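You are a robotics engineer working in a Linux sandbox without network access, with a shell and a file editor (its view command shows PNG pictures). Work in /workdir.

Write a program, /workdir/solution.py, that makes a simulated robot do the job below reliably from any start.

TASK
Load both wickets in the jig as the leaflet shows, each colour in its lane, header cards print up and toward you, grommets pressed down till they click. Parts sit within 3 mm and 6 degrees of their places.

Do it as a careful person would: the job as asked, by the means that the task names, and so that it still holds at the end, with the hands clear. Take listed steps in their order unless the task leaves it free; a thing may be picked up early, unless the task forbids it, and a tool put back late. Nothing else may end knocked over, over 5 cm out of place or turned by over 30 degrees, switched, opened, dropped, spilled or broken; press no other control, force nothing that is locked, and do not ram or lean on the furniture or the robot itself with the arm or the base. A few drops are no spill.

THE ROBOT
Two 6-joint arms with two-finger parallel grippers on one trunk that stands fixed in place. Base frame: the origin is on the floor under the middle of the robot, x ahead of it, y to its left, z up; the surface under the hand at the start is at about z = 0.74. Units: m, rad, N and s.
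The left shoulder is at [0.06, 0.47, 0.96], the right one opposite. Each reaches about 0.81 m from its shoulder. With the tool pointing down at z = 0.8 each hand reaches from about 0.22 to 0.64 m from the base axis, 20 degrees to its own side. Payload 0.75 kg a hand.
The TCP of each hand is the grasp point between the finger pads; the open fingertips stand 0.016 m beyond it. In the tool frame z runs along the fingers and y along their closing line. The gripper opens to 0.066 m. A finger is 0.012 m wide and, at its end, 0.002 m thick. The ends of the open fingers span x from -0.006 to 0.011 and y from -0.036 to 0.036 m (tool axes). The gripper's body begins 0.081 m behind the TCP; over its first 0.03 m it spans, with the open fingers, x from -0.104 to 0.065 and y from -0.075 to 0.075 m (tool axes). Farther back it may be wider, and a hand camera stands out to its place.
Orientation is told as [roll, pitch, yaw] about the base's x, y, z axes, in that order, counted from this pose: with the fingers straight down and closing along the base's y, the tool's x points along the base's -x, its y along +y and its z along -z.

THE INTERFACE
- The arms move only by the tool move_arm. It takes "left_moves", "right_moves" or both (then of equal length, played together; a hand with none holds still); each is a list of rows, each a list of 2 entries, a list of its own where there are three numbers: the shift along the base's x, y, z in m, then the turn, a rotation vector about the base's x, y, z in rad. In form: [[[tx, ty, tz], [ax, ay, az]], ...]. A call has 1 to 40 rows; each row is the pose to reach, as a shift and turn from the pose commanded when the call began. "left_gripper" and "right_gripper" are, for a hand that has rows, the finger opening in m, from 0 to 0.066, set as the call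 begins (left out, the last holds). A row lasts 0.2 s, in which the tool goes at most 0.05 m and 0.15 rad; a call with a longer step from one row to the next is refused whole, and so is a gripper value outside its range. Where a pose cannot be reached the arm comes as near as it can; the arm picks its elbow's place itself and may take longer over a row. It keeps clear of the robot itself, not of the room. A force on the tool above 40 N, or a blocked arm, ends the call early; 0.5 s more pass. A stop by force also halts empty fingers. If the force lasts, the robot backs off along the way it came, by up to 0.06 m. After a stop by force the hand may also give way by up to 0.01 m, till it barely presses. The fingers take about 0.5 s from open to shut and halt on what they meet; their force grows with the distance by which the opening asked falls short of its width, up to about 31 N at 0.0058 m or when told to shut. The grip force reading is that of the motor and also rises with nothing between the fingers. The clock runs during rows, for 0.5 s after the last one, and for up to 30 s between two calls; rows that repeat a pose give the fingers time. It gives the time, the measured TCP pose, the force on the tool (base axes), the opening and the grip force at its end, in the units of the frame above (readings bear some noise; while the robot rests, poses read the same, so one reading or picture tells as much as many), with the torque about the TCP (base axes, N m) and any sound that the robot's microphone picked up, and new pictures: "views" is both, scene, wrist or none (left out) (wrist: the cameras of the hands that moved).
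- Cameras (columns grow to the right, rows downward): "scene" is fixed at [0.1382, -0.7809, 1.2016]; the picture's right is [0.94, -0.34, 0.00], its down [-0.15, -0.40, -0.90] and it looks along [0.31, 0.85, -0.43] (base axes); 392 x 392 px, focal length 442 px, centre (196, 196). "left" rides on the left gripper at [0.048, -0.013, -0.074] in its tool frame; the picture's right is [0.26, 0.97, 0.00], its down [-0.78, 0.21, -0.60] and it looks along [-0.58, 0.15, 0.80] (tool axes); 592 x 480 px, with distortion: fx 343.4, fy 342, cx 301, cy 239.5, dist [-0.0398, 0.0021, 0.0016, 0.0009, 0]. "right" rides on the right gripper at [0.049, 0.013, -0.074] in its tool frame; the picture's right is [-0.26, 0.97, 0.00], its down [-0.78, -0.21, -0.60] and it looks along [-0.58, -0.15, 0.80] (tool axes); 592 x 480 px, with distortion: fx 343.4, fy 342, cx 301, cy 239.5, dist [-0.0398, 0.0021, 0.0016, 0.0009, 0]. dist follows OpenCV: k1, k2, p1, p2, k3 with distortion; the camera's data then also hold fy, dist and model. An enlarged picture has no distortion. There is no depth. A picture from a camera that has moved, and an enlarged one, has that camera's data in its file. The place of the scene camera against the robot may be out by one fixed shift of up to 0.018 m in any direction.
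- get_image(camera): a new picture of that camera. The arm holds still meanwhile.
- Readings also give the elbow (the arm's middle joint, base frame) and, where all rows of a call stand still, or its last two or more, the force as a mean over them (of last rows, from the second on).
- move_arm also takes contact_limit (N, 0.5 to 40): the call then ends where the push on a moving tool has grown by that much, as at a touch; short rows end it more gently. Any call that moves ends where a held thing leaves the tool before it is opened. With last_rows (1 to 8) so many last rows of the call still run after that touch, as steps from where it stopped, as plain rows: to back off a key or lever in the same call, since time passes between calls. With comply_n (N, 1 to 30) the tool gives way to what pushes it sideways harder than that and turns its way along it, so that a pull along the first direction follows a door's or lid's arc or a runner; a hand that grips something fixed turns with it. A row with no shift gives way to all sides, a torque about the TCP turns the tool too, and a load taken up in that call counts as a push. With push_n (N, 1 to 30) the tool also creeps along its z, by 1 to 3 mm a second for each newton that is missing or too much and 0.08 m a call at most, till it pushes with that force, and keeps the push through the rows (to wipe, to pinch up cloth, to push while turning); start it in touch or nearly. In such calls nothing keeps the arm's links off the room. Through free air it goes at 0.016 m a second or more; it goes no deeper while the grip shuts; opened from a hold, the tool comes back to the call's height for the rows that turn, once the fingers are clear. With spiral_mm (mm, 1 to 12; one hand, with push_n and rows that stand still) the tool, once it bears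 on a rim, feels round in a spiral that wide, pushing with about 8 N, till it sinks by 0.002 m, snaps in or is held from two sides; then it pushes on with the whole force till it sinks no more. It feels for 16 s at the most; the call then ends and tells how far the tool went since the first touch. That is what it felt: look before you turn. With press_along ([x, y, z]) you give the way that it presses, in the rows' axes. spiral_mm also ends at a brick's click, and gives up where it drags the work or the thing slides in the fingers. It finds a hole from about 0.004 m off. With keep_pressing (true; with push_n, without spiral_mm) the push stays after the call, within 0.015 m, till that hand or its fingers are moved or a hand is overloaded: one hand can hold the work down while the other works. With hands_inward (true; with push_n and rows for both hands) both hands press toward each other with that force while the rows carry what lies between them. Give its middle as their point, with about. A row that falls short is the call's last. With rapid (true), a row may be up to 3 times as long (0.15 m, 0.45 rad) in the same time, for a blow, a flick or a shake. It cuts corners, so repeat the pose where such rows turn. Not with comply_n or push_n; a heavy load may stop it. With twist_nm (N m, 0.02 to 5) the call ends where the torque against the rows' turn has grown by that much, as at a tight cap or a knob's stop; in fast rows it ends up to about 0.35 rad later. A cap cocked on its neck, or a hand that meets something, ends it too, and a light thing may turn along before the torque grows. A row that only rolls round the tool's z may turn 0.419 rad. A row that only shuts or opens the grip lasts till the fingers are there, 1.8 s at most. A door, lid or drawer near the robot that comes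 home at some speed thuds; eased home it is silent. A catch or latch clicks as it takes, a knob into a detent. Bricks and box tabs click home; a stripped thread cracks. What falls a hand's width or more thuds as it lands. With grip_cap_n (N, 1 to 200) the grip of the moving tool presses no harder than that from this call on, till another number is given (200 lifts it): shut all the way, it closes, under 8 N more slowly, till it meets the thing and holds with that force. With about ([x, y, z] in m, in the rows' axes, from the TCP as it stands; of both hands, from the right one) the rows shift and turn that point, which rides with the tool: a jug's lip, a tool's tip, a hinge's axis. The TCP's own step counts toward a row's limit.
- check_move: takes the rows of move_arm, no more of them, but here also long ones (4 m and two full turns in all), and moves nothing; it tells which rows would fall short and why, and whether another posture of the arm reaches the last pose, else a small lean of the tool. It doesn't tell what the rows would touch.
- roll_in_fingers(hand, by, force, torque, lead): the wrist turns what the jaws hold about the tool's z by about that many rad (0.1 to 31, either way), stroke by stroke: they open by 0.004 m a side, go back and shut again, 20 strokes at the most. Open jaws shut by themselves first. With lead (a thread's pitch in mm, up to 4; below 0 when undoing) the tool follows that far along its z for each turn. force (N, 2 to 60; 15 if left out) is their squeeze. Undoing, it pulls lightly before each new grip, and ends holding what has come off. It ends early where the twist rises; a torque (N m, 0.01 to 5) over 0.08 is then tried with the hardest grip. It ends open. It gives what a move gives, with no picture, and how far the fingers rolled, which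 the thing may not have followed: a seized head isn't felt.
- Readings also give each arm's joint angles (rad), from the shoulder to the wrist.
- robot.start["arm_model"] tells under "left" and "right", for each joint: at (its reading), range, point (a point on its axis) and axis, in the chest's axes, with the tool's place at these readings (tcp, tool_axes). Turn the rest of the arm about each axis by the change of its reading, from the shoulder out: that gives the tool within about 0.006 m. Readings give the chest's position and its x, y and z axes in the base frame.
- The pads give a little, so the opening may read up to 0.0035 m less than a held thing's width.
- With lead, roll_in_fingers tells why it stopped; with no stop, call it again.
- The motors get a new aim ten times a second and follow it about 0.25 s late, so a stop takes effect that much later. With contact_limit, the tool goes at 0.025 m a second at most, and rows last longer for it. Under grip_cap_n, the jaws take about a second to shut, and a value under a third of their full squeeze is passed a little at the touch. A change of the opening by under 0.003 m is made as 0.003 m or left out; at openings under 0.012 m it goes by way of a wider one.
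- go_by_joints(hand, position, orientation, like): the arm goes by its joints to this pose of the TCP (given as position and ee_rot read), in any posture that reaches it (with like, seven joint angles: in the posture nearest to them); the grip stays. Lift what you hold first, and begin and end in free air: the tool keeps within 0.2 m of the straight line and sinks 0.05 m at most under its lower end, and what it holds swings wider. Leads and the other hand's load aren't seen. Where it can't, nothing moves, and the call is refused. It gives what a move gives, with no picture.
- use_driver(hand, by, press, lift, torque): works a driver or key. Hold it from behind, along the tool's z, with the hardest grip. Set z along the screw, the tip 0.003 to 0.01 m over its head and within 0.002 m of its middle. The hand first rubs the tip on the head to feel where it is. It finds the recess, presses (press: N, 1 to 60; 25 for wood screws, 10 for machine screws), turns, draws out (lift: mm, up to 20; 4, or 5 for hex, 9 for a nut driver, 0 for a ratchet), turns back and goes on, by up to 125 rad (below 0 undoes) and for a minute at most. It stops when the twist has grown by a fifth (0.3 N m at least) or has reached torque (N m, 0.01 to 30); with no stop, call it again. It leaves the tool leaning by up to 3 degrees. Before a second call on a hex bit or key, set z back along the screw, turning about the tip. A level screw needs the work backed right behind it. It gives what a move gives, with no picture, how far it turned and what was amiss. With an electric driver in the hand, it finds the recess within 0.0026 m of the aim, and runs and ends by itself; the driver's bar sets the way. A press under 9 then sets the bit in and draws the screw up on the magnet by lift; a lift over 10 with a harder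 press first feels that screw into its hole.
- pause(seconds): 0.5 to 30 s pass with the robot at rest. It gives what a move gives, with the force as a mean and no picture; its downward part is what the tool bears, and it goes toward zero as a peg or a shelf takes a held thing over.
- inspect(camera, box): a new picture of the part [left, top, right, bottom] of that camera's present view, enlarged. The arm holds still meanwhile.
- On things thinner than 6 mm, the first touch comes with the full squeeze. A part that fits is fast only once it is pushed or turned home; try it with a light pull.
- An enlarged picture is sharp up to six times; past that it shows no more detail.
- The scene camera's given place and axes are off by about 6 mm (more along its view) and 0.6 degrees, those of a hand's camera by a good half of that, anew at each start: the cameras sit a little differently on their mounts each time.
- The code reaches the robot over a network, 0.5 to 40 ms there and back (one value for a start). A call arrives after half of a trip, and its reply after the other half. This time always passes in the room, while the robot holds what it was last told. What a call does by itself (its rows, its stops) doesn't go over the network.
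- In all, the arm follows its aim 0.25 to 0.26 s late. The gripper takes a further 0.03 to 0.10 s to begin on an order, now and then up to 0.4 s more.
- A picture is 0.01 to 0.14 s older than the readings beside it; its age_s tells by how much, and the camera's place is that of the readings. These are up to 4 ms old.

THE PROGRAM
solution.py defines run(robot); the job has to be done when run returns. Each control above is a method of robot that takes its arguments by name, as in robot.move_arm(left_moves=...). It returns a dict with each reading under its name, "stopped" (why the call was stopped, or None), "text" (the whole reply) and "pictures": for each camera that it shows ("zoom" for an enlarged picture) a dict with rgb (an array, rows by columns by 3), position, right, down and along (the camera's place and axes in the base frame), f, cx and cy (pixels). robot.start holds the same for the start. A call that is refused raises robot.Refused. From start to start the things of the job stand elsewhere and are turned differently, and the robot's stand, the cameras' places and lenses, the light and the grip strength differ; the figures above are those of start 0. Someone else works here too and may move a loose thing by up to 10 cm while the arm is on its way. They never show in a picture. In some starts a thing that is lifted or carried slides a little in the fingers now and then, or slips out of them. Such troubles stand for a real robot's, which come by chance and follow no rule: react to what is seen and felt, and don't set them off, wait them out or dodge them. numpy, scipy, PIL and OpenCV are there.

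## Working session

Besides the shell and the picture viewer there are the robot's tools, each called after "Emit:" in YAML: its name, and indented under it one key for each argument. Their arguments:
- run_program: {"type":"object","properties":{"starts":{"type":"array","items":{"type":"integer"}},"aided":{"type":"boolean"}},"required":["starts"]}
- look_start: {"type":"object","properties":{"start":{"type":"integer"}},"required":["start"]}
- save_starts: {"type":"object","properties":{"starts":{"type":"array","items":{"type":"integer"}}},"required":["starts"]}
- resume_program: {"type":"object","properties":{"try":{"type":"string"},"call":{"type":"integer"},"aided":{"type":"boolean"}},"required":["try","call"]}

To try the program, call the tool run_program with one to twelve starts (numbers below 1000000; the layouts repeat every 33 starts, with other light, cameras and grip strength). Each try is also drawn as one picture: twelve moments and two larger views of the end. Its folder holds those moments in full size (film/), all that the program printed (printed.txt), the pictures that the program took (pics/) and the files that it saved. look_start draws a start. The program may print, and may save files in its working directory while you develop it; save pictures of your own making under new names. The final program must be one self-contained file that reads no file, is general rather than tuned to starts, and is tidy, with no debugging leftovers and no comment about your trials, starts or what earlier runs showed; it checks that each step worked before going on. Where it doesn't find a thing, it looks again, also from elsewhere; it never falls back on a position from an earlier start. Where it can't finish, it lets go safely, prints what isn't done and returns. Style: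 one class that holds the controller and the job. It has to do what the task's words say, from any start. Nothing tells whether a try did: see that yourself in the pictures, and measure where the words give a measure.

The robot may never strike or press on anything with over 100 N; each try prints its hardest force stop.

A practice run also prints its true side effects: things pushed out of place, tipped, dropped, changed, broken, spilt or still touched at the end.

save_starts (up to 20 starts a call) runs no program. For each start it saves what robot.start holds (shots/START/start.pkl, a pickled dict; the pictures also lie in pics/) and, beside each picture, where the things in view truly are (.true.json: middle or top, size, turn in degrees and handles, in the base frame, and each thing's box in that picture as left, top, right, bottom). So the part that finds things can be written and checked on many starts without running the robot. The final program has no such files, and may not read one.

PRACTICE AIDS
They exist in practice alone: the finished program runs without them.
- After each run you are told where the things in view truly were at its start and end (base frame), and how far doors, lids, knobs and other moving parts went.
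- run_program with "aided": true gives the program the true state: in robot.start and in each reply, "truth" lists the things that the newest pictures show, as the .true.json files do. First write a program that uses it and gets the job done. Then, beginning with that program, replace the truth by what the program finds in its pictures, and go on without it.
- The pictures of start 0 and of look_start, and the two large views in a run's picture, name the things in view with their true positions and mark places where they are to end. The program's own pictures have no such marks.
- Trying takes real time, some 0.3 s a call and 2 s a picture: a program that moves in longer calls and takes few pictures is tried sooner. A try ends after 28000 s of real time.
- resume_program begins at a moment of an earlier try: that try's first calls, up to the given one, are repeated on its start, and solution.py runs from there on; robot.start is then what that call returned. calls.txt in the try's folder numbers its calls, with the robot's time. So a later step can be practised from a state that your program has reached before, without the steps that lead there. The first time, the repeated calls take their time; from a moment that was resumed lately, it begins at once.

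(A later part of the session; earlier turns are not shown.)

Emit:
run_program:
  starts: [330,331,333,334,335,336,337,338,340,342,344]

```text
start 330: the program ran to its end; ended at 1255 s after 871 calls; force stops 0; side effects: none; picture: runs/064_start330/film.png
truly, at the start (base frame, m): wire wicket middle [0.467, 0.214, 0.786], turned -106.0 degrees; backing card middle [0.344, 0.386, 0.756], turned -107.0 degrees; blue bag wad middle [0.319, 0.13, 0.747], turned -88.0 degrees; blue bag wad middle [0.308, 0.257, 0.747], turned -81.0 degrees; header card middle [0.489, 0.341, 0.756], turned -107.0 degrees; wire wicket middle [0.487, -0.211, 0.786], turned -81.0 degrees; backing card middle [0.369, -0.337, 0.756], turned -86.0 degrees; pink bag wad middle [0.329, -0.143, 0.747], turned -98.0 degrees; pink bag wad middle [0.322, -0.247, 0.747], turned -83.0 degrees; header card middle [0.52, -0.326, 0.756], turned -86.0 degrees; rubber grommet middle [0.522, 0.185, 0.746], turned -3.0 degrees; rubber grommet middle [0.566, 0.341, 0.746], turned -178.0 degrees; rubber grommet middle [0.652, -0.222, 0.746], turned -171.0 degrees; rubber grommet middle [0.498, -0.149, 0.746], turned 122.0 degrees; wire holder middle [0.487, -0.211, 0.753], turned -81.0 degrees; card rest middle [0.415, -0.334, 0.747], turned -86.0 degrees
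truly, at the end (base frame, m): wire wicket middle [0.48, 0.052, 0.786], turned -90.0 degrees; backing card middle [0.403, 0.053, 0.768], turned -90.0 degrees; blue bag wad middle [0.403, 0.053, 0.791], turned -90.0 degrees; blue bag wad middle [0.403, 0.052, 0.777], turned -90.0 degrees; header card middle [0.474, 0.052, 0.8], turned -90.0 degrees; wire wicket middle [0.48, -0.051, 0.786], turned -90.0 degrees; pink bag wad middle [0.403, -0.052, 0.791], turned -90.0 degrees; pink bag wad middle [0.402, -0.052, 0.777], turned -90.0 degrees; header card middle [0.474, -0.052, 0.8], turned -90.0 degrees; rubber grommet middle [0.48, 0.036, 0.808], turned -26.0 degrees; rubber grommet middle [0.48, 0.068, 0.808], turned 152.0 degrees; rubber grommet middle [0.48, -0.067, 0.808], turned -176.0 degrees; rubber grommet middle [0.48, -0.035, 0.808], turned 99.0 degrees; card rest middle [0.389, 0.372, 0.747], turned -107.0 degrees; card rest middle [0.415, -0.334, 0.747], turned -86.0 degrees; wire holder middle [0.466, 0.215, 0.753], turned -106.0 degrees
Done: both wickets are loaded.

start 331: the program ran to its end; ended at 2269 s after 1052 calls; force stops 0; side effects: none; picture: runs/064_start331/film.png
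truly, at the start (base frame, m): wire wicket middle [0.534, 0.247, 0.786], turned -72.0 degrees; backing card middle [0.369, 0.451, 0.756], turned -94.0 degrees; blue bag wad middle [0.372, 0.236, 0.747], turned -87.0 degrees; blue bag wad middle [0.337, 0.36, 0.747], turned -86.0 degrees; header card middle [0.521, 0.44, 0.756], turned -94.0 degrees; wire wicket middle [0.553, -0.055, 0.786], turned -70.0 degrees; backing card middle [0.318, -0.259, 0.756], turned -117.0 degrees; pink bag wad middle [0.309, -0.048, 0.747], turned -91.0 degrees; pink bag wad middle [0.298, -0.13, 0.747], turned -90.0 degrees; header card middle [0.453, -0.328, 0.756], turned -117.0 degrees; rubber grommet middle [0.599, 0.387, 0.746], turned -29.0 degrees; rubber grommet middle [0.347, 0.516, 0.746], turned -39.0 degrees; rubber grommet middle [0.556, 0.014, 0.746], turned -151.0 degrees; rubber grommet middle [0.496, -0.045, 0.746], turned -155.0 degrees; card rest middle [0.36, -0.28, 0.747], turned -117.0 degrees; wire holder middle [0.553, -0.055, 0.753], turned -70.0 degrees
truly, at the end (base frame, m): blue bag wad middle [0.399, 0.153, 0.814], turned -90.0 degrees; blue bag wad middle [0.402, 0.153, 0.777], turned -90.0 degrees; header card middle [0.521, 0.44, 0.756], turned -94.0 degrees; pink bag wad middle [0.402, 0.048, 0.777], turned -90.0 degrees; pink bag wad middle [0.298, -0.13, 0.747], turned -90.0 degrees; header card middle [0.453, -0.328, 0.756], turned -117.0 degrees; rubber grommet middle [0.599, 0.387, 0.746], turned -29.0 degrees; rubber grommet middle [0.347, 0.516, 0.746], turned -39.0 degrees; card rest middle [0.416, 0.447, 0.747], turned -94.0 degrees; card rest middle [0.36, -0.28, 0.747], turned -117.0 degrees
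Trouble: the left arm was stopped: stopped in row 10 (left hand): the held thing left the tool; the commanded pose is now the measured one
Trouble: the left arm was stopped: stopped in row 8 (left hand): the held thing left the tool; the commanded pose is now the measured one
Trouble: no blue was found
Trouble: no blue was found
Trouble: no blue was found
Trouble: no blue was found
Trouble: no blue was found
Trouble: no blue was found
Trouble: no blue was found
Trouble: no blue was found
Trouble: no blue was found
Trouble: no blue was found
Trouble: no blue was found
Trouble: no blue was found
Trouble: no blue was found
Trouble: no blue was found
Trouble: no blue was found
Trouble: no blue was found
Trouble: no blue was found
Trouble: no blue was found
Giving up: too many troubles
Not done: the blue at height 0.044 m in the blue lane is missing; the pink at height 0.044 m in the pink lane is missing; the header at height 0.058 m in the blue lane is missing; the header at height 0.058 m in the pink lane is missing; the grommet at height 0.062 m in the blue lane is missing; the grommet at height 0.062 m in the blue lane is missing; the grommet at height 0.062 m in the pink lane is missing; the grommet at height 0.062 m in the pink lane is missing

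start 333: the program ran to its end; ended at 1459 s after 1017 calls; force stops 0; side effects: none; picture: runs/064_start333/film.png
truly, at the start (base frame, m): wire wicket middle [0.503, 0.382, 0.786], turned -121.0 degrees; backing card middle [0.33, 0.531, 0.756], turned -76.0 degrees; blue bag wad middle [0.356, 0.308, 0.747], turned -91.0 degrees; blue bag wad middle [0.349, 0.386, 0.747], turned -87.0 degrees; header card middle [0.477, 0.567, 0.756], turned -76.0 degrees; wire wicket middle [0.553, -0.007, 0.786], turned -79.0 degrees; backing card middle [0.418, -0.251, 0.756], turned -72.0 degrees; pink bag wad middle [0.31, -0.008, 0.747], turned -88.0 degrees; pink bag wad middle [0.369, -0.105, 0.747], turned -85.0 degrees; header card middle [0.563, -0.204, 0.756], turned -72.0 degrees; rubber grommet middle [0.585, 0.22, 0.746], turned 131.0 degrees; rubber grommet middle [0.571, 0.334, 0.746], turned 93.0 degrees; rubber grommet middle [0.577, 0.079, 0.746], turned 29.0 degrees; wire holder middle [0.503, 0.382, 0.753], turned -121.0 degrees; wire holder middle [0.553, -0.007, 0.753], turned -79.0 degrees; card rest middle [0.463, -0.237, 0.747], turned -72.0 degrees
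truly, at the end (base frame, m): wire wicket middle [0.48, 0.202, 0.786], turned -90.0 degrees; backing card middle [0.403, 0.202, 0.768], turned -90.0 degrees; blue bag wad middle [0.403, 0.202, 0.777], turned -90.0 degrees; blue bag wad middle [0.403, 0.201, 0.791], turned -90.0 degrees; header card middle [0.475, 0.202, 0.8], turned -90.0 degrees; wire wicket middle [0.48, 0.098, 0.786], turned -90.0 degrees; backing card middle [0.403, 0.097, 0.768], turned -90.0 degrees; pink bag wad middle [0.403, 0.099, 0.777], turned -90.0 degrees; pink bag wad middle [0.402, 0.098, 0.791], turned -90.0 degrees; header card middle [0.474, 0.098, 0.8], turned -90.0 degrees; rubber grommet middle [0.48, 0.114, 0.808], turned 115.0 degrees; rubber grommet middle [0.48, 0.186, 0.808], turned 63.0 degrees; rubber grommet middle [0.48, 0.082, 0.808], turned 137.0 degrees; rubber grommet middle [0.48, 0.218, 0.808], turned 59.0 degrees; card rest middle [0.375, 0.542, 0.747], turned -76.0 degrees; wire holder middle [0.501, 0.383, 0.753], turned -121.0 degrees
Done: both wickets are loaded.

start 334: the program ran to its end; ended at 1312 s after 919 calls; force stops 0; side effects: none; picture: runs/064_start334/film.png
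truly, at the start (base frame, m): wire wicket middle [0.469, 0.063, 0.786], turned -101.0 degrees; backing card middle [0.348, 0.245, 0.756], turned -90.0 degrees; blue bag wad middle [0.307, 0.074, 0.747], turned -85.0 degrees; blue bag wad middle [0.342, 0.17, 0.747], turned -88.0 degrees; header card middle [0.5, 0.245, 0.756], turned -90.0 degrees; wire wicket middle [0.454, -0.239, 0.786], turned -83.0 degrees; backing card middle [0.323, -0.445, 0.756], turned -77.0 degrees; pink bag wad middle [0.309, -0.29, 0.747], turned -68.0 degrees; pink bag wad middle [0.596, -0.491, 0.747], turned 17.0 degrees; header card middle [0.471, -0.411, 0.756], turned -77.0 degrees; rubber grommet middle [0.475, 0.182, 0.746], turned 178.0 degrees; rubber grommet middle [0.529, 0.152, 0.746], turned -70.0 degrees; rubber grommet middle [0.564, -0.146, 0.746], turned -86.0 degrees; rubber grommet middle [0.517, -0.318, 0.746], turned 35.0 degrees; wire holder middle [0.469, 0.063, 0.753], turned -101.0 degrees; card rest middle [0.369, -0.435, 0.747], turned -77.0 degrees
truly, at the end (base frame, m): wire wicket middle [0.48, -0.048, 0.786], turned -90.0 degrees; backing card middle [0.402, -0.047, 0.768], turned -90.0 degrees; blue bag wad middle [0.403, -0.048, 0.777], turned -90.0 degrees; blue bag wad middle [0.402, -0.048, 0.791], turned -90.0 degrees; header card middle [0.474, -0.049, 0.8], turned -90.0 degrees; wire wicket middle [0.48, -0.152, 0.786], turned -90.0 degrees; backing card middle [0.402, -0.153, 0.768], turned -90.0 degrees; pink bag wad middle [0.402, -0.152, 0.777], turned -90.0 degrees; pink bag wad middle [0.402, -0.152, 0.791], turned -90.0 degrees; header card middle [0.474, -0.153, 0.8], turned -90.0 degrees; rubber grommet middle [0.48, -0.032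, 0.808], turned 135.0 degrees; rubber grommet middle [0.48, -0.064, 0.808], turned -132.0 degrees; card rest middle [0.369, -0.435, 0.747], turned -77.0 degrees; folded teal t-shirt middle [0.347, 0.76, 0.771], turned -89.0 degrees; folded teal t-shirt middle [0.35, 0.764, 0.75], turned -91.0 degrees; card rest middle [0.395, 0.245, 0.747], turned -90.0 degrees
Done: both wickets are loaded.

start 335: the program ran to its end; ended at 1386 s after 946 calls; force stops 0; side effects: none; picture: runs/064_start335/film.png
truly, at the start (base frame, m): wire wicket middle [0.522, 0.161, 0.786], turned -113.0 degrees; backing card middle [0.35, 0.383, 0.756], turned -107.0 degrees; blue bag wad middle [0.326, 0.154, 0.747], turned -94.0 degrees; blue bag wad middle [0.31, 0.252, 0.747], turned -89.0 degrees; header card middle [0.495, 0.338, 0.756], turned -107.0 degrees; wire wicket middle [0.485, -0.228, 0.786], turned -96.0 degrees; backing card middle [0.407, -0.375, 0.756], turned -106.0 degrees; pink bag wad middle [0.336, -0.175, 0.747], turned -84.0 degrees; pink bag wad middle [0.334, -0.257, 0.747], turned -89.0 degrees; header card middle [0.554, -0.416, 0.756], turned -106.0 degrees; rubber grommet middle [0.564, 0.04, 0.746], turned 28.0 degrees; rubber grommet middle [0.619, 0.231, 0.746], turned 24.0 degrees; rubber grommet middle [0.541, -0.283, 0.746], turned 37.0 degrees; rubber grommet middle [0.542, -0.193, 0.746], turned 146.0 degrees; wire holder middle [0.522, 0.161, 0.753], turned -113.0 degrees; wire holder middle [0.485, -0.228, 0.753], turned -96.0 degrees
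truly, at the end (base frame, m): wire wicket middle [0.48, 0.052, 0.786], turned -90.0 degrees; backing card middle [0.403, 0.052, 0.768], turned -90.0 degrees; blue bag wad middle [0.403, 0.052, 0.777], turned -90.0 degrees; blue bag wad middle [0.403, 0.052, 0.791], turned -90.0 degrees; header card middle [0.475, 0.052, 0.8], turned -90.0 degrees; wire wicket middle [0.48, -0.052, 0.786], turned -90.0 degrees; backing card middle [0.402, -0.052, 0.768], turned -90.0 degrees; pink bag wad middle [0.403, -0.052, 0.777], turned -90.0 degrees; pink bag wad middle [0.402, -0.052, 0.791], turned -90.0 degrees; header card middle [0.475, -0.052, 0.8], turned -90.0 degrees; rubber grommet middle [0.48, 0.068, 0.808], turned -16.0 degrees; rubber grommet middle [0.48, 0.036, 0.808], turned -7.0 degrees; rubber grommet middle [0.48, -0.068, 0.808], turned 82.0 degrees; card rest middle [0.395, 0.369, 0.747], turned -107.0 degrees; card rest middle [0.452, -0.388, 0.747], turned -106.0 degrees; wire holder middle [0.484, -0.228, 0.753], turned -96.0 degrees
Trouble: the blue isn't where it was
Done: both wickets are loaded.

start 336: the program ran to its end; ended at 1386 s after 920 calls; force stops 0; side effects: none; picture: runs/064_start336/film.png
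truly, at the start (base frame, m): wire wicket middle [0.497, 0.269, 0.786], turned -93.0 degrees; backing card middle [0.348, 0.445, 0.756], turned -90.0 degrees; blue bag wad middle [0.291, 0.265, 0.747], turned -105.0 degrees; blue bag wad middle [0.309, 0.369, 0.747], turned -91.0 degrees; header card middle [0.5, 0.445, 0.756], turned -90.0 degrees; wire wicket middle [0.589, -0.057, 0.786], turned -72.0 degrees; backing card middle [0.329, -0.29, 0.756], turned -95.0 degrees; pink bag wad middle [0.31, -0.072, 0.747], turned -87.0 degrees; pink bag wad middle [0.362, -0.151, 0.747], turned -89.0 degrees; header card middle [0.48, -0.303, 0.756], turned -95.0 degrees; rubber grommet middle [0.398, 0.561, 0.746], turned 32.0 degrees; rubber grommet middle [0.595, 0.126, 0.746], turned 128.0 degrees; rubber grommet middle [0.574, -0.15, 0.746], turned -122.0 degrees; wire holder middle [0.497, 0.269, 0.753], turned -93.0 degrees; card rest middle [0.395, 0.445, 0.747], turned -90.0 degrees; card rest middle [0.376, -0.294, 0.747], turned -95.0 degrees
truly, at the end (base frame, m): wire wicket middle [0.48, 0.152, 0.786], turned -90.0 degrees; backing card middle [0.402, 0.152, 0.768], turned -90.0 degrees; blue bag wad middle [0.402, 0.152, 0.777], turned -90.0 degrees; blue bag wad middle [0.403, 0.152, 0.791], turned -90.0 degrees; header card middle [0.475, 0.152, 0.8], turned -90.0 degrees; wire wicket middle [0.48, 0.048, 0.786], turned -90.0 degrees; backing card middle [0.403, 0.048, 0.768], turned -91.0 degrees; pink bag wad middle [0.403, 0.048, 0.777], turned -90.0 degrees; pink bag wad middle [0.403, 0.048, 0.791], turned -90.0 degrees; header card middle [0.475, 0.048, 0.8], turned -90.0 degrees; rubber grommet middle [0.48, 0.168, 0.808], turned -60.0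 degrees; rubber grommet middle [0.48, 0.136, 0.808], turned -18.0 degrees; rubber grommet middle [0.48, 0.064, 0.808], turned 112.0 degrees; rubber grommet middle [0.48, 0.032, 0.808], turned -99.0 degrees; card rest middle [0.395, 0.445, 0.747], turned -90.0 degrees; card rest middle [0.376, -0.294, 0.747], turned -95.0 degrees
Trouble: the left arm was stopped: stopped in row 8 (left hand): the held thing left the tool; the commanded pose is now the measured one
Trouble: the blue isn't where it was
Done: both wickets are loaded.

start 337: the program ran to its end; ended at 1340 s after 910 calls; force stops 0; side effects: none; picture: runs/064_start337/film.png
truly, at the start (base frame, m): wire wicket middle [0.608, 0.182, 0.786], turned -80.0 degrees; backing card middle [0.346, 0.412, 0.756], turned -92.0 degrees; blue bag wad middle [0.42, 0.208, 0.747], turned -96.0 degrees; blue bag wad middle [0.421, 0.305, 0.747], turned -96.0 degrees; header card middle [0.498, 0.406, 0.756], turned -92.0 degrees; wire wicket middle [0.591, -0.099, 0.786], turned -79.0 degrees; backing card middle [0.376, -0.288, 0.756], turned -91.0 degrees; pink bag wad middle [0.414, -0.118, 0.747], turned -92.0 degrees; pink bag wad middle [0.449, -0.205, 0.747], turned -87.0 degrees; header card middle [0.528, -0.29, 0.756], turned -91.0 degrees; rubber grommet middle [0.603, 0.344, 0.746], turned -45.0 degrees; rubber grommet middle [0.395, 0.496, 0.746], turned 43.0 degrees; rubber grommet middle [0.592, -0.165, 0.746], turned 20.0 degrees; card rest middle [0.423, -0.289, 0.747], turned -91.0 degrees; wire holder middle [0.591, -0.099, 0.753], turned -79.0 degrees
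truly, at the end (base frame, m): wire wicket middle [0.53, 0.102, 0.786], turned -90.0 degrees; backing card middle [0.453, 0.102, 0.768], turned -90.0 degrees; blue bag wad middle [0.453, 0.102, 0.777], turned -90.0 degrees; blue bag wad middle [0.452, 0.103, 0.791], turned -90.0 degrees; header card middle [0.524, 0.102, 0.8], turned -90.0 degrees; wire wicket middle [0.53, -0.002, 0.786], turned -89.0 degrees; backing card middle [0.453, -0.002, 0.768], turned -90.0 degrees; pink bag wad middle [0.453, -0.002, 0.777], turned -90.0 degrees; pink bag wad middle [0.452, -0.002, 0.791], turned -90.0 degrees; header card middle [0.524, -0.002, 0.8], turned -90.0 degrees; rubber grommet middle [0.53, 0.086, 0.809], turned -82.0 degrees; rubber grommet middle [0.53, 0.118, 0.809], turned -63.0 degrees; rubber grommet middle [0.53, 0.014, 0.808], turned 41.0 degrees; rubber grommet middle [0.53, -0.018, 0.808], turned 151.0 degrees; card rest middle [0.393, 0.41, 0.747], turned -92.0 degrees; card rest middle [0.423, -0.289, 0.747], turned -91.0 degrees
Done: both wickets are loaded.

start 338: the program ran to its end; ended at 1432 s after 974 calls; force stops 0; side effects: none; picture: runs/064_start338/film.png
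truly, at the start (base frame, m): wire wicket middle [0.553, 0.186, 0.786], turned -84.0 degrees; backing card middle [0.388, 0.317, 0.756], turned -72.0 degrees; blue bag wad middle [0.379, 0.18, 0.747], turned -86.0 degrees; blue bag wad middle [0.415, 0.472, 0.747], turned 100.0 degrees; header card middle [0.533, 0.363, 0.756], turned -72.0 degrees; wire wicket middle [0.574, -0.158, 0.786], turned -103.0 degrees; backing card middle [0.366, -0.371, 0.756], turned -106.0 degrees; pink bag wad middle [0.36, -0.142, 0.747], turned -101.0 degrees; pink bag wad middle [0.476, -0.265, 0.747], turned -89.0 degrees; header card middle [0.512, -0.413, 0.756], turned -106.0 degrees; rubber grommet middle [0.609, -0.049, 0.746], turned 122.0 degrees; rubber grommet middle [0.672, 0.282, 0.746], turned -149.0 degrees; rubber grommet middle [0.598, -0.289, 0.746], turned 127.0 degrees; rubber grommet middle [0.627, 0.049, 0.746], turned 112.0 degrees; wire holder middle [0.574, -0.158, 0.753], turned -103.0 degrees; card rest middle [0.412, -0.384, 0.747], turned -106.0 degrees
truly, at the end (base frame, m): wire wicket middle [0.53, 0.052, 0.786], turned -90.0 degrees; blue bag wad middle [0.453, 0.052, 0.791], turned -90.0 degrees; header card middle [0.525, 0.052, 0.8], turned -90.0 degrees; backing card middle [0.453, -0.052, 0.768], turned -90.0 degrees; pink bag wad middle [0.453, -0.052, 0.791], turned -90.0 degrees; pink bag wad middle [0.453, -0.052, 0.777], turned -90.0 degrees; header card middle [0.525, -0.052, 0.8], turned -90.0 degrees; rubber grommet middle [0.53, 0.036, 0.808], turned 118.0 degrees; rubber grommet middle [0.53, 0.068, 0.808], turned 136.0 degrees; card rest middle [0.411, -0.384, 0.747], turned -106.0 degrees; card rest middle [0.433, 0.331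, 0.747], turned -72.0 degrees
Done: both wickets are loaded.

start 340: the program ran to its end; ended at 1476 s after 999 calls; force stops 0; side effects: none; picture: runs/064_start340/film.png
truly, at the start (base frame, m): wire wicket middle [0.54, 0.253, 0.786], turned -59.0 degrees; backing card middle [0.406, 0.412, 0.756], turned -89.0 degrees; blue bag wad middle [0.345, 0.206, 0.747], turned -104.0 degrees; blue bag wad middle [0.362, 0.309, 0.747], turned -93.0 degrees; header card middle [0.558, 0.414, 0.756], turned -89.0 degrees; wire wicket middle [0.578, -0.119, 0.786], turned -98.0 degrees; backing card middle [0.388, -0.341, 0.756], turned -86.0 degrees; pink bag wad middle [0.358, -0.131, 0.747], turned -89.0 degrees; pink bag wad middle [0.401, -0.215, 0.747], turned -87.0 degrees; header card middle [0.539, -0.33, 0.756], turned -86.0 degrees; rubber grommet middle [0.506, 0.33, 0.746], turned -46.0 degrees; rubber grommet middle [0.632, -0.301, 0.746], turned 47.0 degrees; wire holder middle [0.54, 0.253, 0.753], turned -59.0 degrees; card rest middle [0.435, -0.337, 0.747], turned -86.0 degrees; wire holder middle [0.578, -0.119, 0.753], turned -98.0 degrees; card rest middle [0.453, 0.413, 0.747], turned -89.0 degrees
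truly, at the end (base frame, m): wire wicket middle [0.53, 0.102, 0.786], turned -90.0 degrees; backing card middle [0.453, 0.102, 0.768], turned -90.0 degrees; blue bag wad middle [0.453, 0.103, 0.777], turned -90.0 degrees; blue bag wad middle [0.452, 0.103, 0.791], turned -90.0 degrees; header card middle [0.524, 0.103, 0.8], turned -90.0 degrees; wire wicket middle [0.53, -0.002, 0.786], turned -90.0 degrees; pink bag wad middle [0.453, -0.002, 0.777], turned -90.0 degrees; pink bag wad middle [0.453, -0.004, 0.791], turned -89.0 degrees; header card middle [0.525, -0.002, 0.8], turned -89.0 degrees; rubber grommet middle [0.53, 0.086, 0.809], turned -80.0 degrees; rubber grommet middle [0.53, 0.118, 0.809], turned -66.0 degrees; rubber grommet middle [0.53, 0.014, 0.808], turned -174.0 degrees; rubber grommet middle [0.53, -0.018, 0.808], turned 80.0 degrees; card rest middle [0.453, 0.413, 0.747], turned -89.0 degrees; card rest middle [0.435, -0.337, 0.747], turned -86.0 degrees
Trouble: the right arm was stopped: stopped in row 37 (right hand): the held thing left the tool; the commanded pose is now the measured one
Trouble: the grommet isn't where it was
Done: both wickets are loaded.

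start 342: the program ran to its end; ended at 1289 s after 891 calls; force stops 0; side effects: none; picture: runs/064_start342/film.png
truly, at the start (base frame, m): wire wicket middle [0.568, 0.196, 0.786], turned -123.0 degrees; backing card middle [0.463, 0.36, 0.756], turned -86.0 degrees; blue bag wad middle [0.378, 0.155, 0.747], turned -106.0 degrees; blue bag wad middle [0.422, 0.255, 0.747], turned -89.0 degrees; header card middle [0.615, 0.372, 0.756], turned -86.0 degrees; wire wicket middle [0.614, -0.189, 0.786], turned -92.0 degrees; backing card middle [0.398, -0.345, 0.756], turned -90.0 degrees; pink bag wad middle [0.402, -0.151, 0.747], turned -106.0 degrees; pink bag wad middle [0.418, -0.264, 0.747], turned -92.0 degrees; header card middle [0.55, -0.345, 0.756], turned -90.0 degrees; rubber grommet middle [0.46, 0.434, 0.746], turned 30.0 degrees; rubber grommet middle [0.628, 0.307, 0.746], turned -69.0 degrees; rubber grommet middle [0.544, -0.42, 0.746], turned -136.0 degrees; rubber grommet middle [0.599, -0.12, 0.746], turned -176.0 degrees; card rest middle [0.445, -0.345, 0.747], turned -90.0 degrees; wire holder middle [0.614, -0.189, 0.753], turned -92.0 degrees
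truly, at the end (base frame, m): wire wicket middle [0.53, 0.052, 0.786], turned -90.0 degrees; blue bag wad middle [0.452, 0.052, 0.791], turned -90.0 degrees; header card middle [0.524, 0.052, 0.8], turned -90.0 degrees; backing card middle [0.452, -0.051, 0.768], turned -90.0 degrees; pink bag wad middle [0.453, -0.052, 0.777], turned -90.0 degrees; pink bag wad middle [0.452, -0.052, 0.791], turned -90.0 degrees; header card middle [0.524, -0.052, 0.8], turned -90.0 degrees; rubber grommet middle [0.53, 0.068, 0.808], turned 27.0 degrees; rubber grommet middle [0.53, 0.036, 0.808], turned -99.0 degrees; rubber grommet middle [0.53, -0.036, 0.808], turned -154.0 degrees; card rest middle [0.445, -0.345, 0.747], turned -90.0 degrees; card rest middle [0.51, 0.364, 0.747], turned -86.0 degrees
Done: both wickets are loaded.

start 344: the program ran to its end; ended at 1458 s after 1018 calls; force stops 0; side effects: none; picture: runs/064_start344/film.png
truly, at the start (base frame, m): wire wicket middle [0.579, 0.366, 0.786], turned -99.0 degrees; backing card middle [0.406, 0.481, 0.756], turned -99.0 degrees; blue bag wad middle [0.403, 0.305, 0.747], turned -91.0 degrees; blue bag wad middle [0.38, 0.386, 0.747], turned -85.0 degrees; header card middle [0.556, 0.458, 0.756], turned -99.0 degrees; wire wicket middle [0.56, 0.009, 0.786], turned -96.0 degrees; backing card middle [0.452, -0.184, 0.756], turned -86.0 degrees; pink bag wad middle [0.415, -0.012, 0.747], turned -97.0 degrees; pink bag wad middle [0.414, -0.098, 0.747], turned -89.0 degrees; header card middle [0.604, -0.174, 0.756], turned -86.0 degrees; rubber grommet middle [0.525, 0.312, 0.746], turned 92.0 degrees; rubber grommet middle [0.539, 0.581, 0.746], turned -11.0 degrees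; rubber grommet middle [0.289, -0.128, 0.746], turned 59.0 degrees; rubber grommet middle [0.619, 0.05, 0.746], turned 1.0 degrees; wire holder middle [0.579, 0.366, 0.753], turned -99.0 degrees; wire holder middle [0.56, 0.009, 0.753], turned -96.0 degrees
truly, at the end (base frame, m): wire wicket middle [0.53, 0.202, 0.786], turned -90.0 degrees; backing card middle [0.453, 0.201, 0.768], turned -90.0 degrees; blue bag wad middle [0.453, 0.203, 0.777], turned -90.0 degrees; blue bag wad middle [0.453, 0.202, 0.791], turned -90.0 degrees; header card middle [0.525, 0.202, 0.8], turned -90.0 degrees; wire wicket middle [0.53, 0.098, 0.786], turned -90.0 degrees; backing card middle [0.453, 0.098, 0.768], turned -90.0 degrees; pink bag wad middle [0.453, 0.097, 0.777], turned -90.0 degrees; pink bag wad middle [0.452, 0.098, 0.791], turned -90.0 degrees; header card middle [0.524, 0.098, 0.8], turned -90.0 degrees; rubber grommet middle [0.53, 0.114, 0.808], turned 62.0 degrees; rubber grommet middle [0.53, 0.186, 0.808], turned -93.0 degrees; rubber grommet middle [0.53, 0.082, 0.808], turned 100.0 degrees; rubber grommet middle [0.53, 0.218, 0.808], turned 138.0 degrees; card rest middle [0.452, 0.474, 0.747], turned -99.0 degrees; wire holder middle [0.575, 0.367, 0.753], turned -100.0 degrees
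Done: both wickets are loaded.
```

View /workdir/runs/064_start331/film.png

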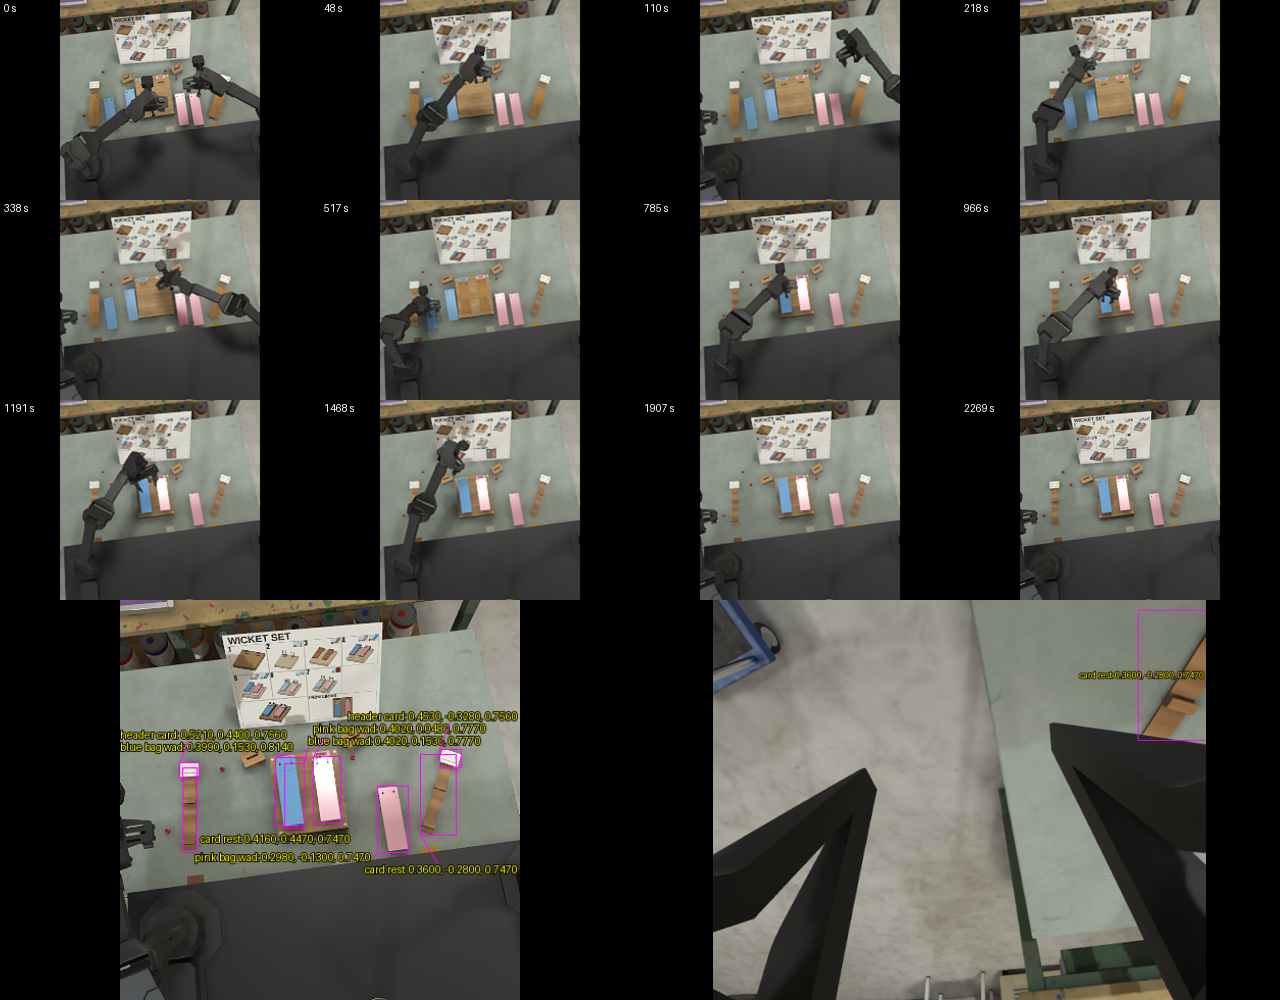

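```bash
cd /workdir && ls runs/064_start331/pics | grep png | tr '\n' ' '; cat dev/useq.py; cat dev/ed.py; cat dev/build.py; ls dev
```

```text
000_left.png 000_right.png 000_scene.png 006_left.png 008_left.png 011_left.png 013_left.png 016_left.png 018_left.png 024_left.png 028_left.png 030_left.png 033_left.png 035_left.png 038_left.png 040_left.png 043_left.png 046_left.png 050_right.png 052_right.png 054_right.png 057_right.png 059_right.png 062_right.png 068_right.png 072_right.png 074_right.png 077_right.png 079_right.png 081_right.png 084_right.png 086_right.png 089_right.png 093_left.png 097_right.png 1000_right.png 1002_right.png 1004_right.png 1006_right.png 1008_right.png 1011_left.png 1013_left.png 1015_left.png 1017_left.png 1019_left.png 1021_left.png 1024_left.png 1026_left.png 1028_left.png 1030_left.png 1032_left.png 1034_left.png 1036_left.png 1038_left.png 1040_left.png 1042_left.png 1044_left.png 1046_left.png 1049_right.png 104_left.png 1051_right.png 1053_right.png 1056_left.png 1058_left.png 105_left.png 1060_left.png 1062_left.png 1065_left.png 1067_left.png 1070_right.png 1072_right.png 1074_right.png 1077_left.png 1079_left.png 1081_left.png 1083_left.png 1085_left.png 1087_left.png 1090_right.png 1092_right.png 1094_right.png 1096_right.png 1098_right.png 1100_right.png 1103_left.png 1105_left.png 1107_left.png 1110_left.png 1112_left.png 1114_left.png 1117_right.png 1119_right.png 1121_right.png 117_left.png 119_left.png 129_left.png 133_left.png 134_left.png 146_left.png 149_left.png 170_left.png 184_left.png 186_left.png 192_right.png 194_right.png 206_right.png 209_right.png 232_right.png 251_right.png 253_right.png 257_left.png 258_left.png 269_left.png 272_left.png 295_left.png 305_left.png 307_left.png 312_right.png 313_right.png 322_right.png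 326_right.png 340_right.png 349_right.png 351_right.png 355_left.png 356_left.png 375_left.png 378_left.png 396_left.png 404_left.png 406_left.png 410_left.png 413_left.png 435_right.png 437_right.png 439_right.png 441_right.png 444_right.png 446_right.png 450_left.png 451_left.png 466_left.png 469_left.png 483_left.png 494_left.png 496_left.png 499_left.png 500_left.png 516_left.png 519_left.png 520_left.png 529_left.png 532_left.png 542_left.png 544_left.png 546_left.png 548_left.png 550_left.png 552_left.png 554_left.png 556_left.png 559_left.png 561_left.png 563_left.png 565_left.png 567_left.png 569_left.png 571_left.png 574_left.png 576_left.png 578_left.png 581_right.png 583_right.png 585_right.png 588_left.png 590_left.png 593_left.png 595_left.png 597_left.png 599_left.png 602_right.png 604_right.png 606_right.png 609_left.png 612_left.png 614_left.png 616_left.png 618_left.png 620_left.png 623_right.png 625_right.png 627_right.png 629_right.png 632_right.png 634_right.png 637_left.png 639_left.png 641_left.png 643_left.png 645_left.png 647_left.png 650_right.png 653_right.png 655_right.png 657_right.png 659_right.png 661_right.png 664_left.png 666_left.png 668_left.png 670_left.png 672_left.png 674_left.png 677_left.png 679_left.png 681_left.png 683_left.png 685_left.png 687_left.png 689_left.png 691_left.png 693_left.png 695_left.png 698_left.png 700_left.png 703_right.png 705_right.png 707_right.png 710_left.png 712_left.png 714_left.png 716_left.png 718_left.png 720_left.png 724_right.png 726_right.png 728_right.png 731_left.png 733_left.png 735_left.png 738_right.png 740_right.png 742_right.png 744_right.png 746_right.png 748_right.png 752_left.png 754_left.png 756_left.png 758_left.png 760_left.png 762_left.png 765_right.png 767_right.png 769_right.png 771_right.png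 773_right.png 775_right.png 778_left.png 781_left.png 783_left.png 785_left.png 787_left.png 789_left.png 791_left.png 793_left.png 795_left.png 797_left.png 799_left.png 801_left.png 803_left.png 805_left.png 807_left.png 810_left.png 812_left.png 814_left.png 817_right.png 819_right.png 821_right.png 824_left.png 826_left.png 828_left.png 830_left.png 832_left.png 834_left.png 837_right.png 839_right.png 842_right.png 845_left.png 847_left.png 849_left.png 851_left.png 853_left.png 855_left.png 858_right.png 860_right.png 862_right.png 864_right.png 866_right.png 868_right.png 871_left.png 873_left.png 876_left.png 878_left.png 880_left.png 882_left.png 885_right.png 887_right.png 889_right.png 891_right.png 893_right.png 895_right.png 898_left.png 900_left.png 902_left.png 904_left.png 906_left.png 909_left.png 911_left.png 913_left.png 915_left.png 917_left.png 919_left.png 921_left.png 923_left.png 925_left.png 927_left.png 929_left.png 931_left.png 933_left.png 936_right.png 938_right.png 940_right.png 943_left.png 946_left.png 948_left.png 950_left.png 952_left.png 954_left.png 957_right.png 959_right.png 961_right.png 964_left.png 966_left.png 968_left.png 971_right.png 973_right.png 975_right.png 977_right.png 979_right.png 981_right.png 985_left.png 987_left.png 989_left.png 991_left.png 993_left.png 995_left.png 998_right.png """montage of an unlogged run's pictures by file number"""
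import sys,glob,os,cv2,numpy as np
run=sys.argv[1]; lo,hi=map(int,sys.argv[2].split('-')); W=int(os.environ.get('W',6)); s=float(os.environ.get('S',.36)); ims=[]
F=sorted((int(os.path.basename(f).split('_')[0]),f) for f in glob.glob(f'/workdir/runs/{run}/pics/*.png'))
for n,f in F:
    if lo<=n<=hi:
        im=cv2.resize(cv2.imread(f),(int(592*s),int(480*s)),interpolation=cv2.INTER_AREA); cv2.putText(im,os.path.basename(f)[:-4],(2,14),0,.5,(0,255,255),1); ims.append(im)
print(len(ims),[n for n,f in F if lo<=n<=hi])
while len(ims)%W: ims.append(0*ims[0])
cv2.imwrite('/workdir/dev/t.png',np.vstack([np.hstack(ims[i:i+W]) for i in range(0,len(ims),W)]))
import re
s=open('/workdir/dev/core.py').read()
def rep(a,b,n=1):
    global s
    assert s.count(a)>=1,a
    assert n!=1 or s.count(a)==1,('many',a)
    s=s.replace(a,b)
def method(name,new):
    global s
    m=re.search(r'(    @staticmethod\n)?    def %s\(.*?\n(?=\n    (def |@|# ---)|\n\ndef )'%name,s,re.S)
    assert m,name
    s=s[:m.start()]+new.strip('\n')+'\n'+s[m.end():] if new else s[:m.start()]+s[m.end()+1:]
def save():
    compile(s,'core','exec'); open('/workdir/dev/core.py','w').write(s); print(len(s.splitlines()),'lines')
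import sys
s=open('/workdir/dev/core.py').read()
if len(sys.argv)>1: s+=open('/workdir/dev/harness.py').read()+open(f'/workdir/dev/{sys.argv[1]}.py').read()
if len(sys.argv)>2: s+='\nSTATE=%r\n'%[open(f'/workdir/dev/state_{a}.txt').read() for a in sys.argv[2:]]
if len(sys.argv)>2: import os; s+='LAST=%s\n'%os.environ.get('LAST',-1)
compile(s,'solution.py','exec'); open('/workdir/solution.py','w').write(s); print('built',len(s.splitlines()),'lines')
a1.py
a10.py
a11.py
a12.py
a13.py
a14.py
a2.py
a3.py
a4.py
a5.py
a6.py
a7.py
a8.py
a9.py
b1.py
b2.py
b3.py
ba.py
build.py
calls.py
ckpt.py
collect.py
core.py
core_before_tidy.py
core_v1.py
core_v2.py
core_v3.py
crop.py
dry.py
dry2.py
e1.py
e10.py
e11.py
e12.py
e13.py
e2.py
e3.py
e4.py
e5.py
e6.py
e7.py
e8.py
e9.py
ed.py
ends.py
exp_head.py
final_v1.py
final_v2.py
final_v3.py
fit005.pkl
fit_007_start14_left.pkl
fit_007_start14_right.pkl
fit_007_start2_left.pkl
fit_007_start2_right.pkl
fit_007_start6_left.pkl
fit_007_start6_right.pkl
fit_007_start9_left.pkl
fit_007_start9_right.pkl
gmap.py
gstat.py
gstat2.py
gstat3.py
harness.py
jigs.json
judge.py
kin.py
leaf.png
lseq.py
m_left.png
m_right.png
m_scene.png
mont.py
moved.py
replay.py
seq.py
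sf.py
state_026_start0_527.txt
state_031_start1_528.txt
state_034_start2_686.txt
state_036_start23_74.txt
state_036_start25_554.txt
state_036_start32_265.txt
state_045_start104_151.txt
state_047_start38_121.txt
state_047_start45_100.txt
state_050_start49_796.txt
state_050_start49_836.txt
state_050_start60_119.txt
state_050_start60_896.txt
state_050_start60_915.txt
state_050_start64_1015.txt
state_060_start134_216.txt
stats.py
t.png
t1.py
t10.py
t11.py
t12.py
t13.py
t14.py
t15.py
t16.py
t17.py
t18.py
t19.py
t2.pkl
t2.png
t2.py
t20.py
t21.py
t22.py
t23.py
t3.py
t4.py
t5.py
t6.py
t7.py
t8.py
t9.py
t_a.png
tidy.py
useq.py
util.py
w2.py
w3.py
w4.py
w4b.py
w5.pkl
w5.py
weval.py
wick.py
wick_033_start2.pkl
wick_033_start3.pkl
wick_033_start4.pkl
wick_033_start5.pkl
wick_033_start6.pkl
wick_033_start7.pkl
wick_033_start8.pkl
wick_033_start9.pkl
wset.py
wstat.py
wstat2.py
wstat3.py
```

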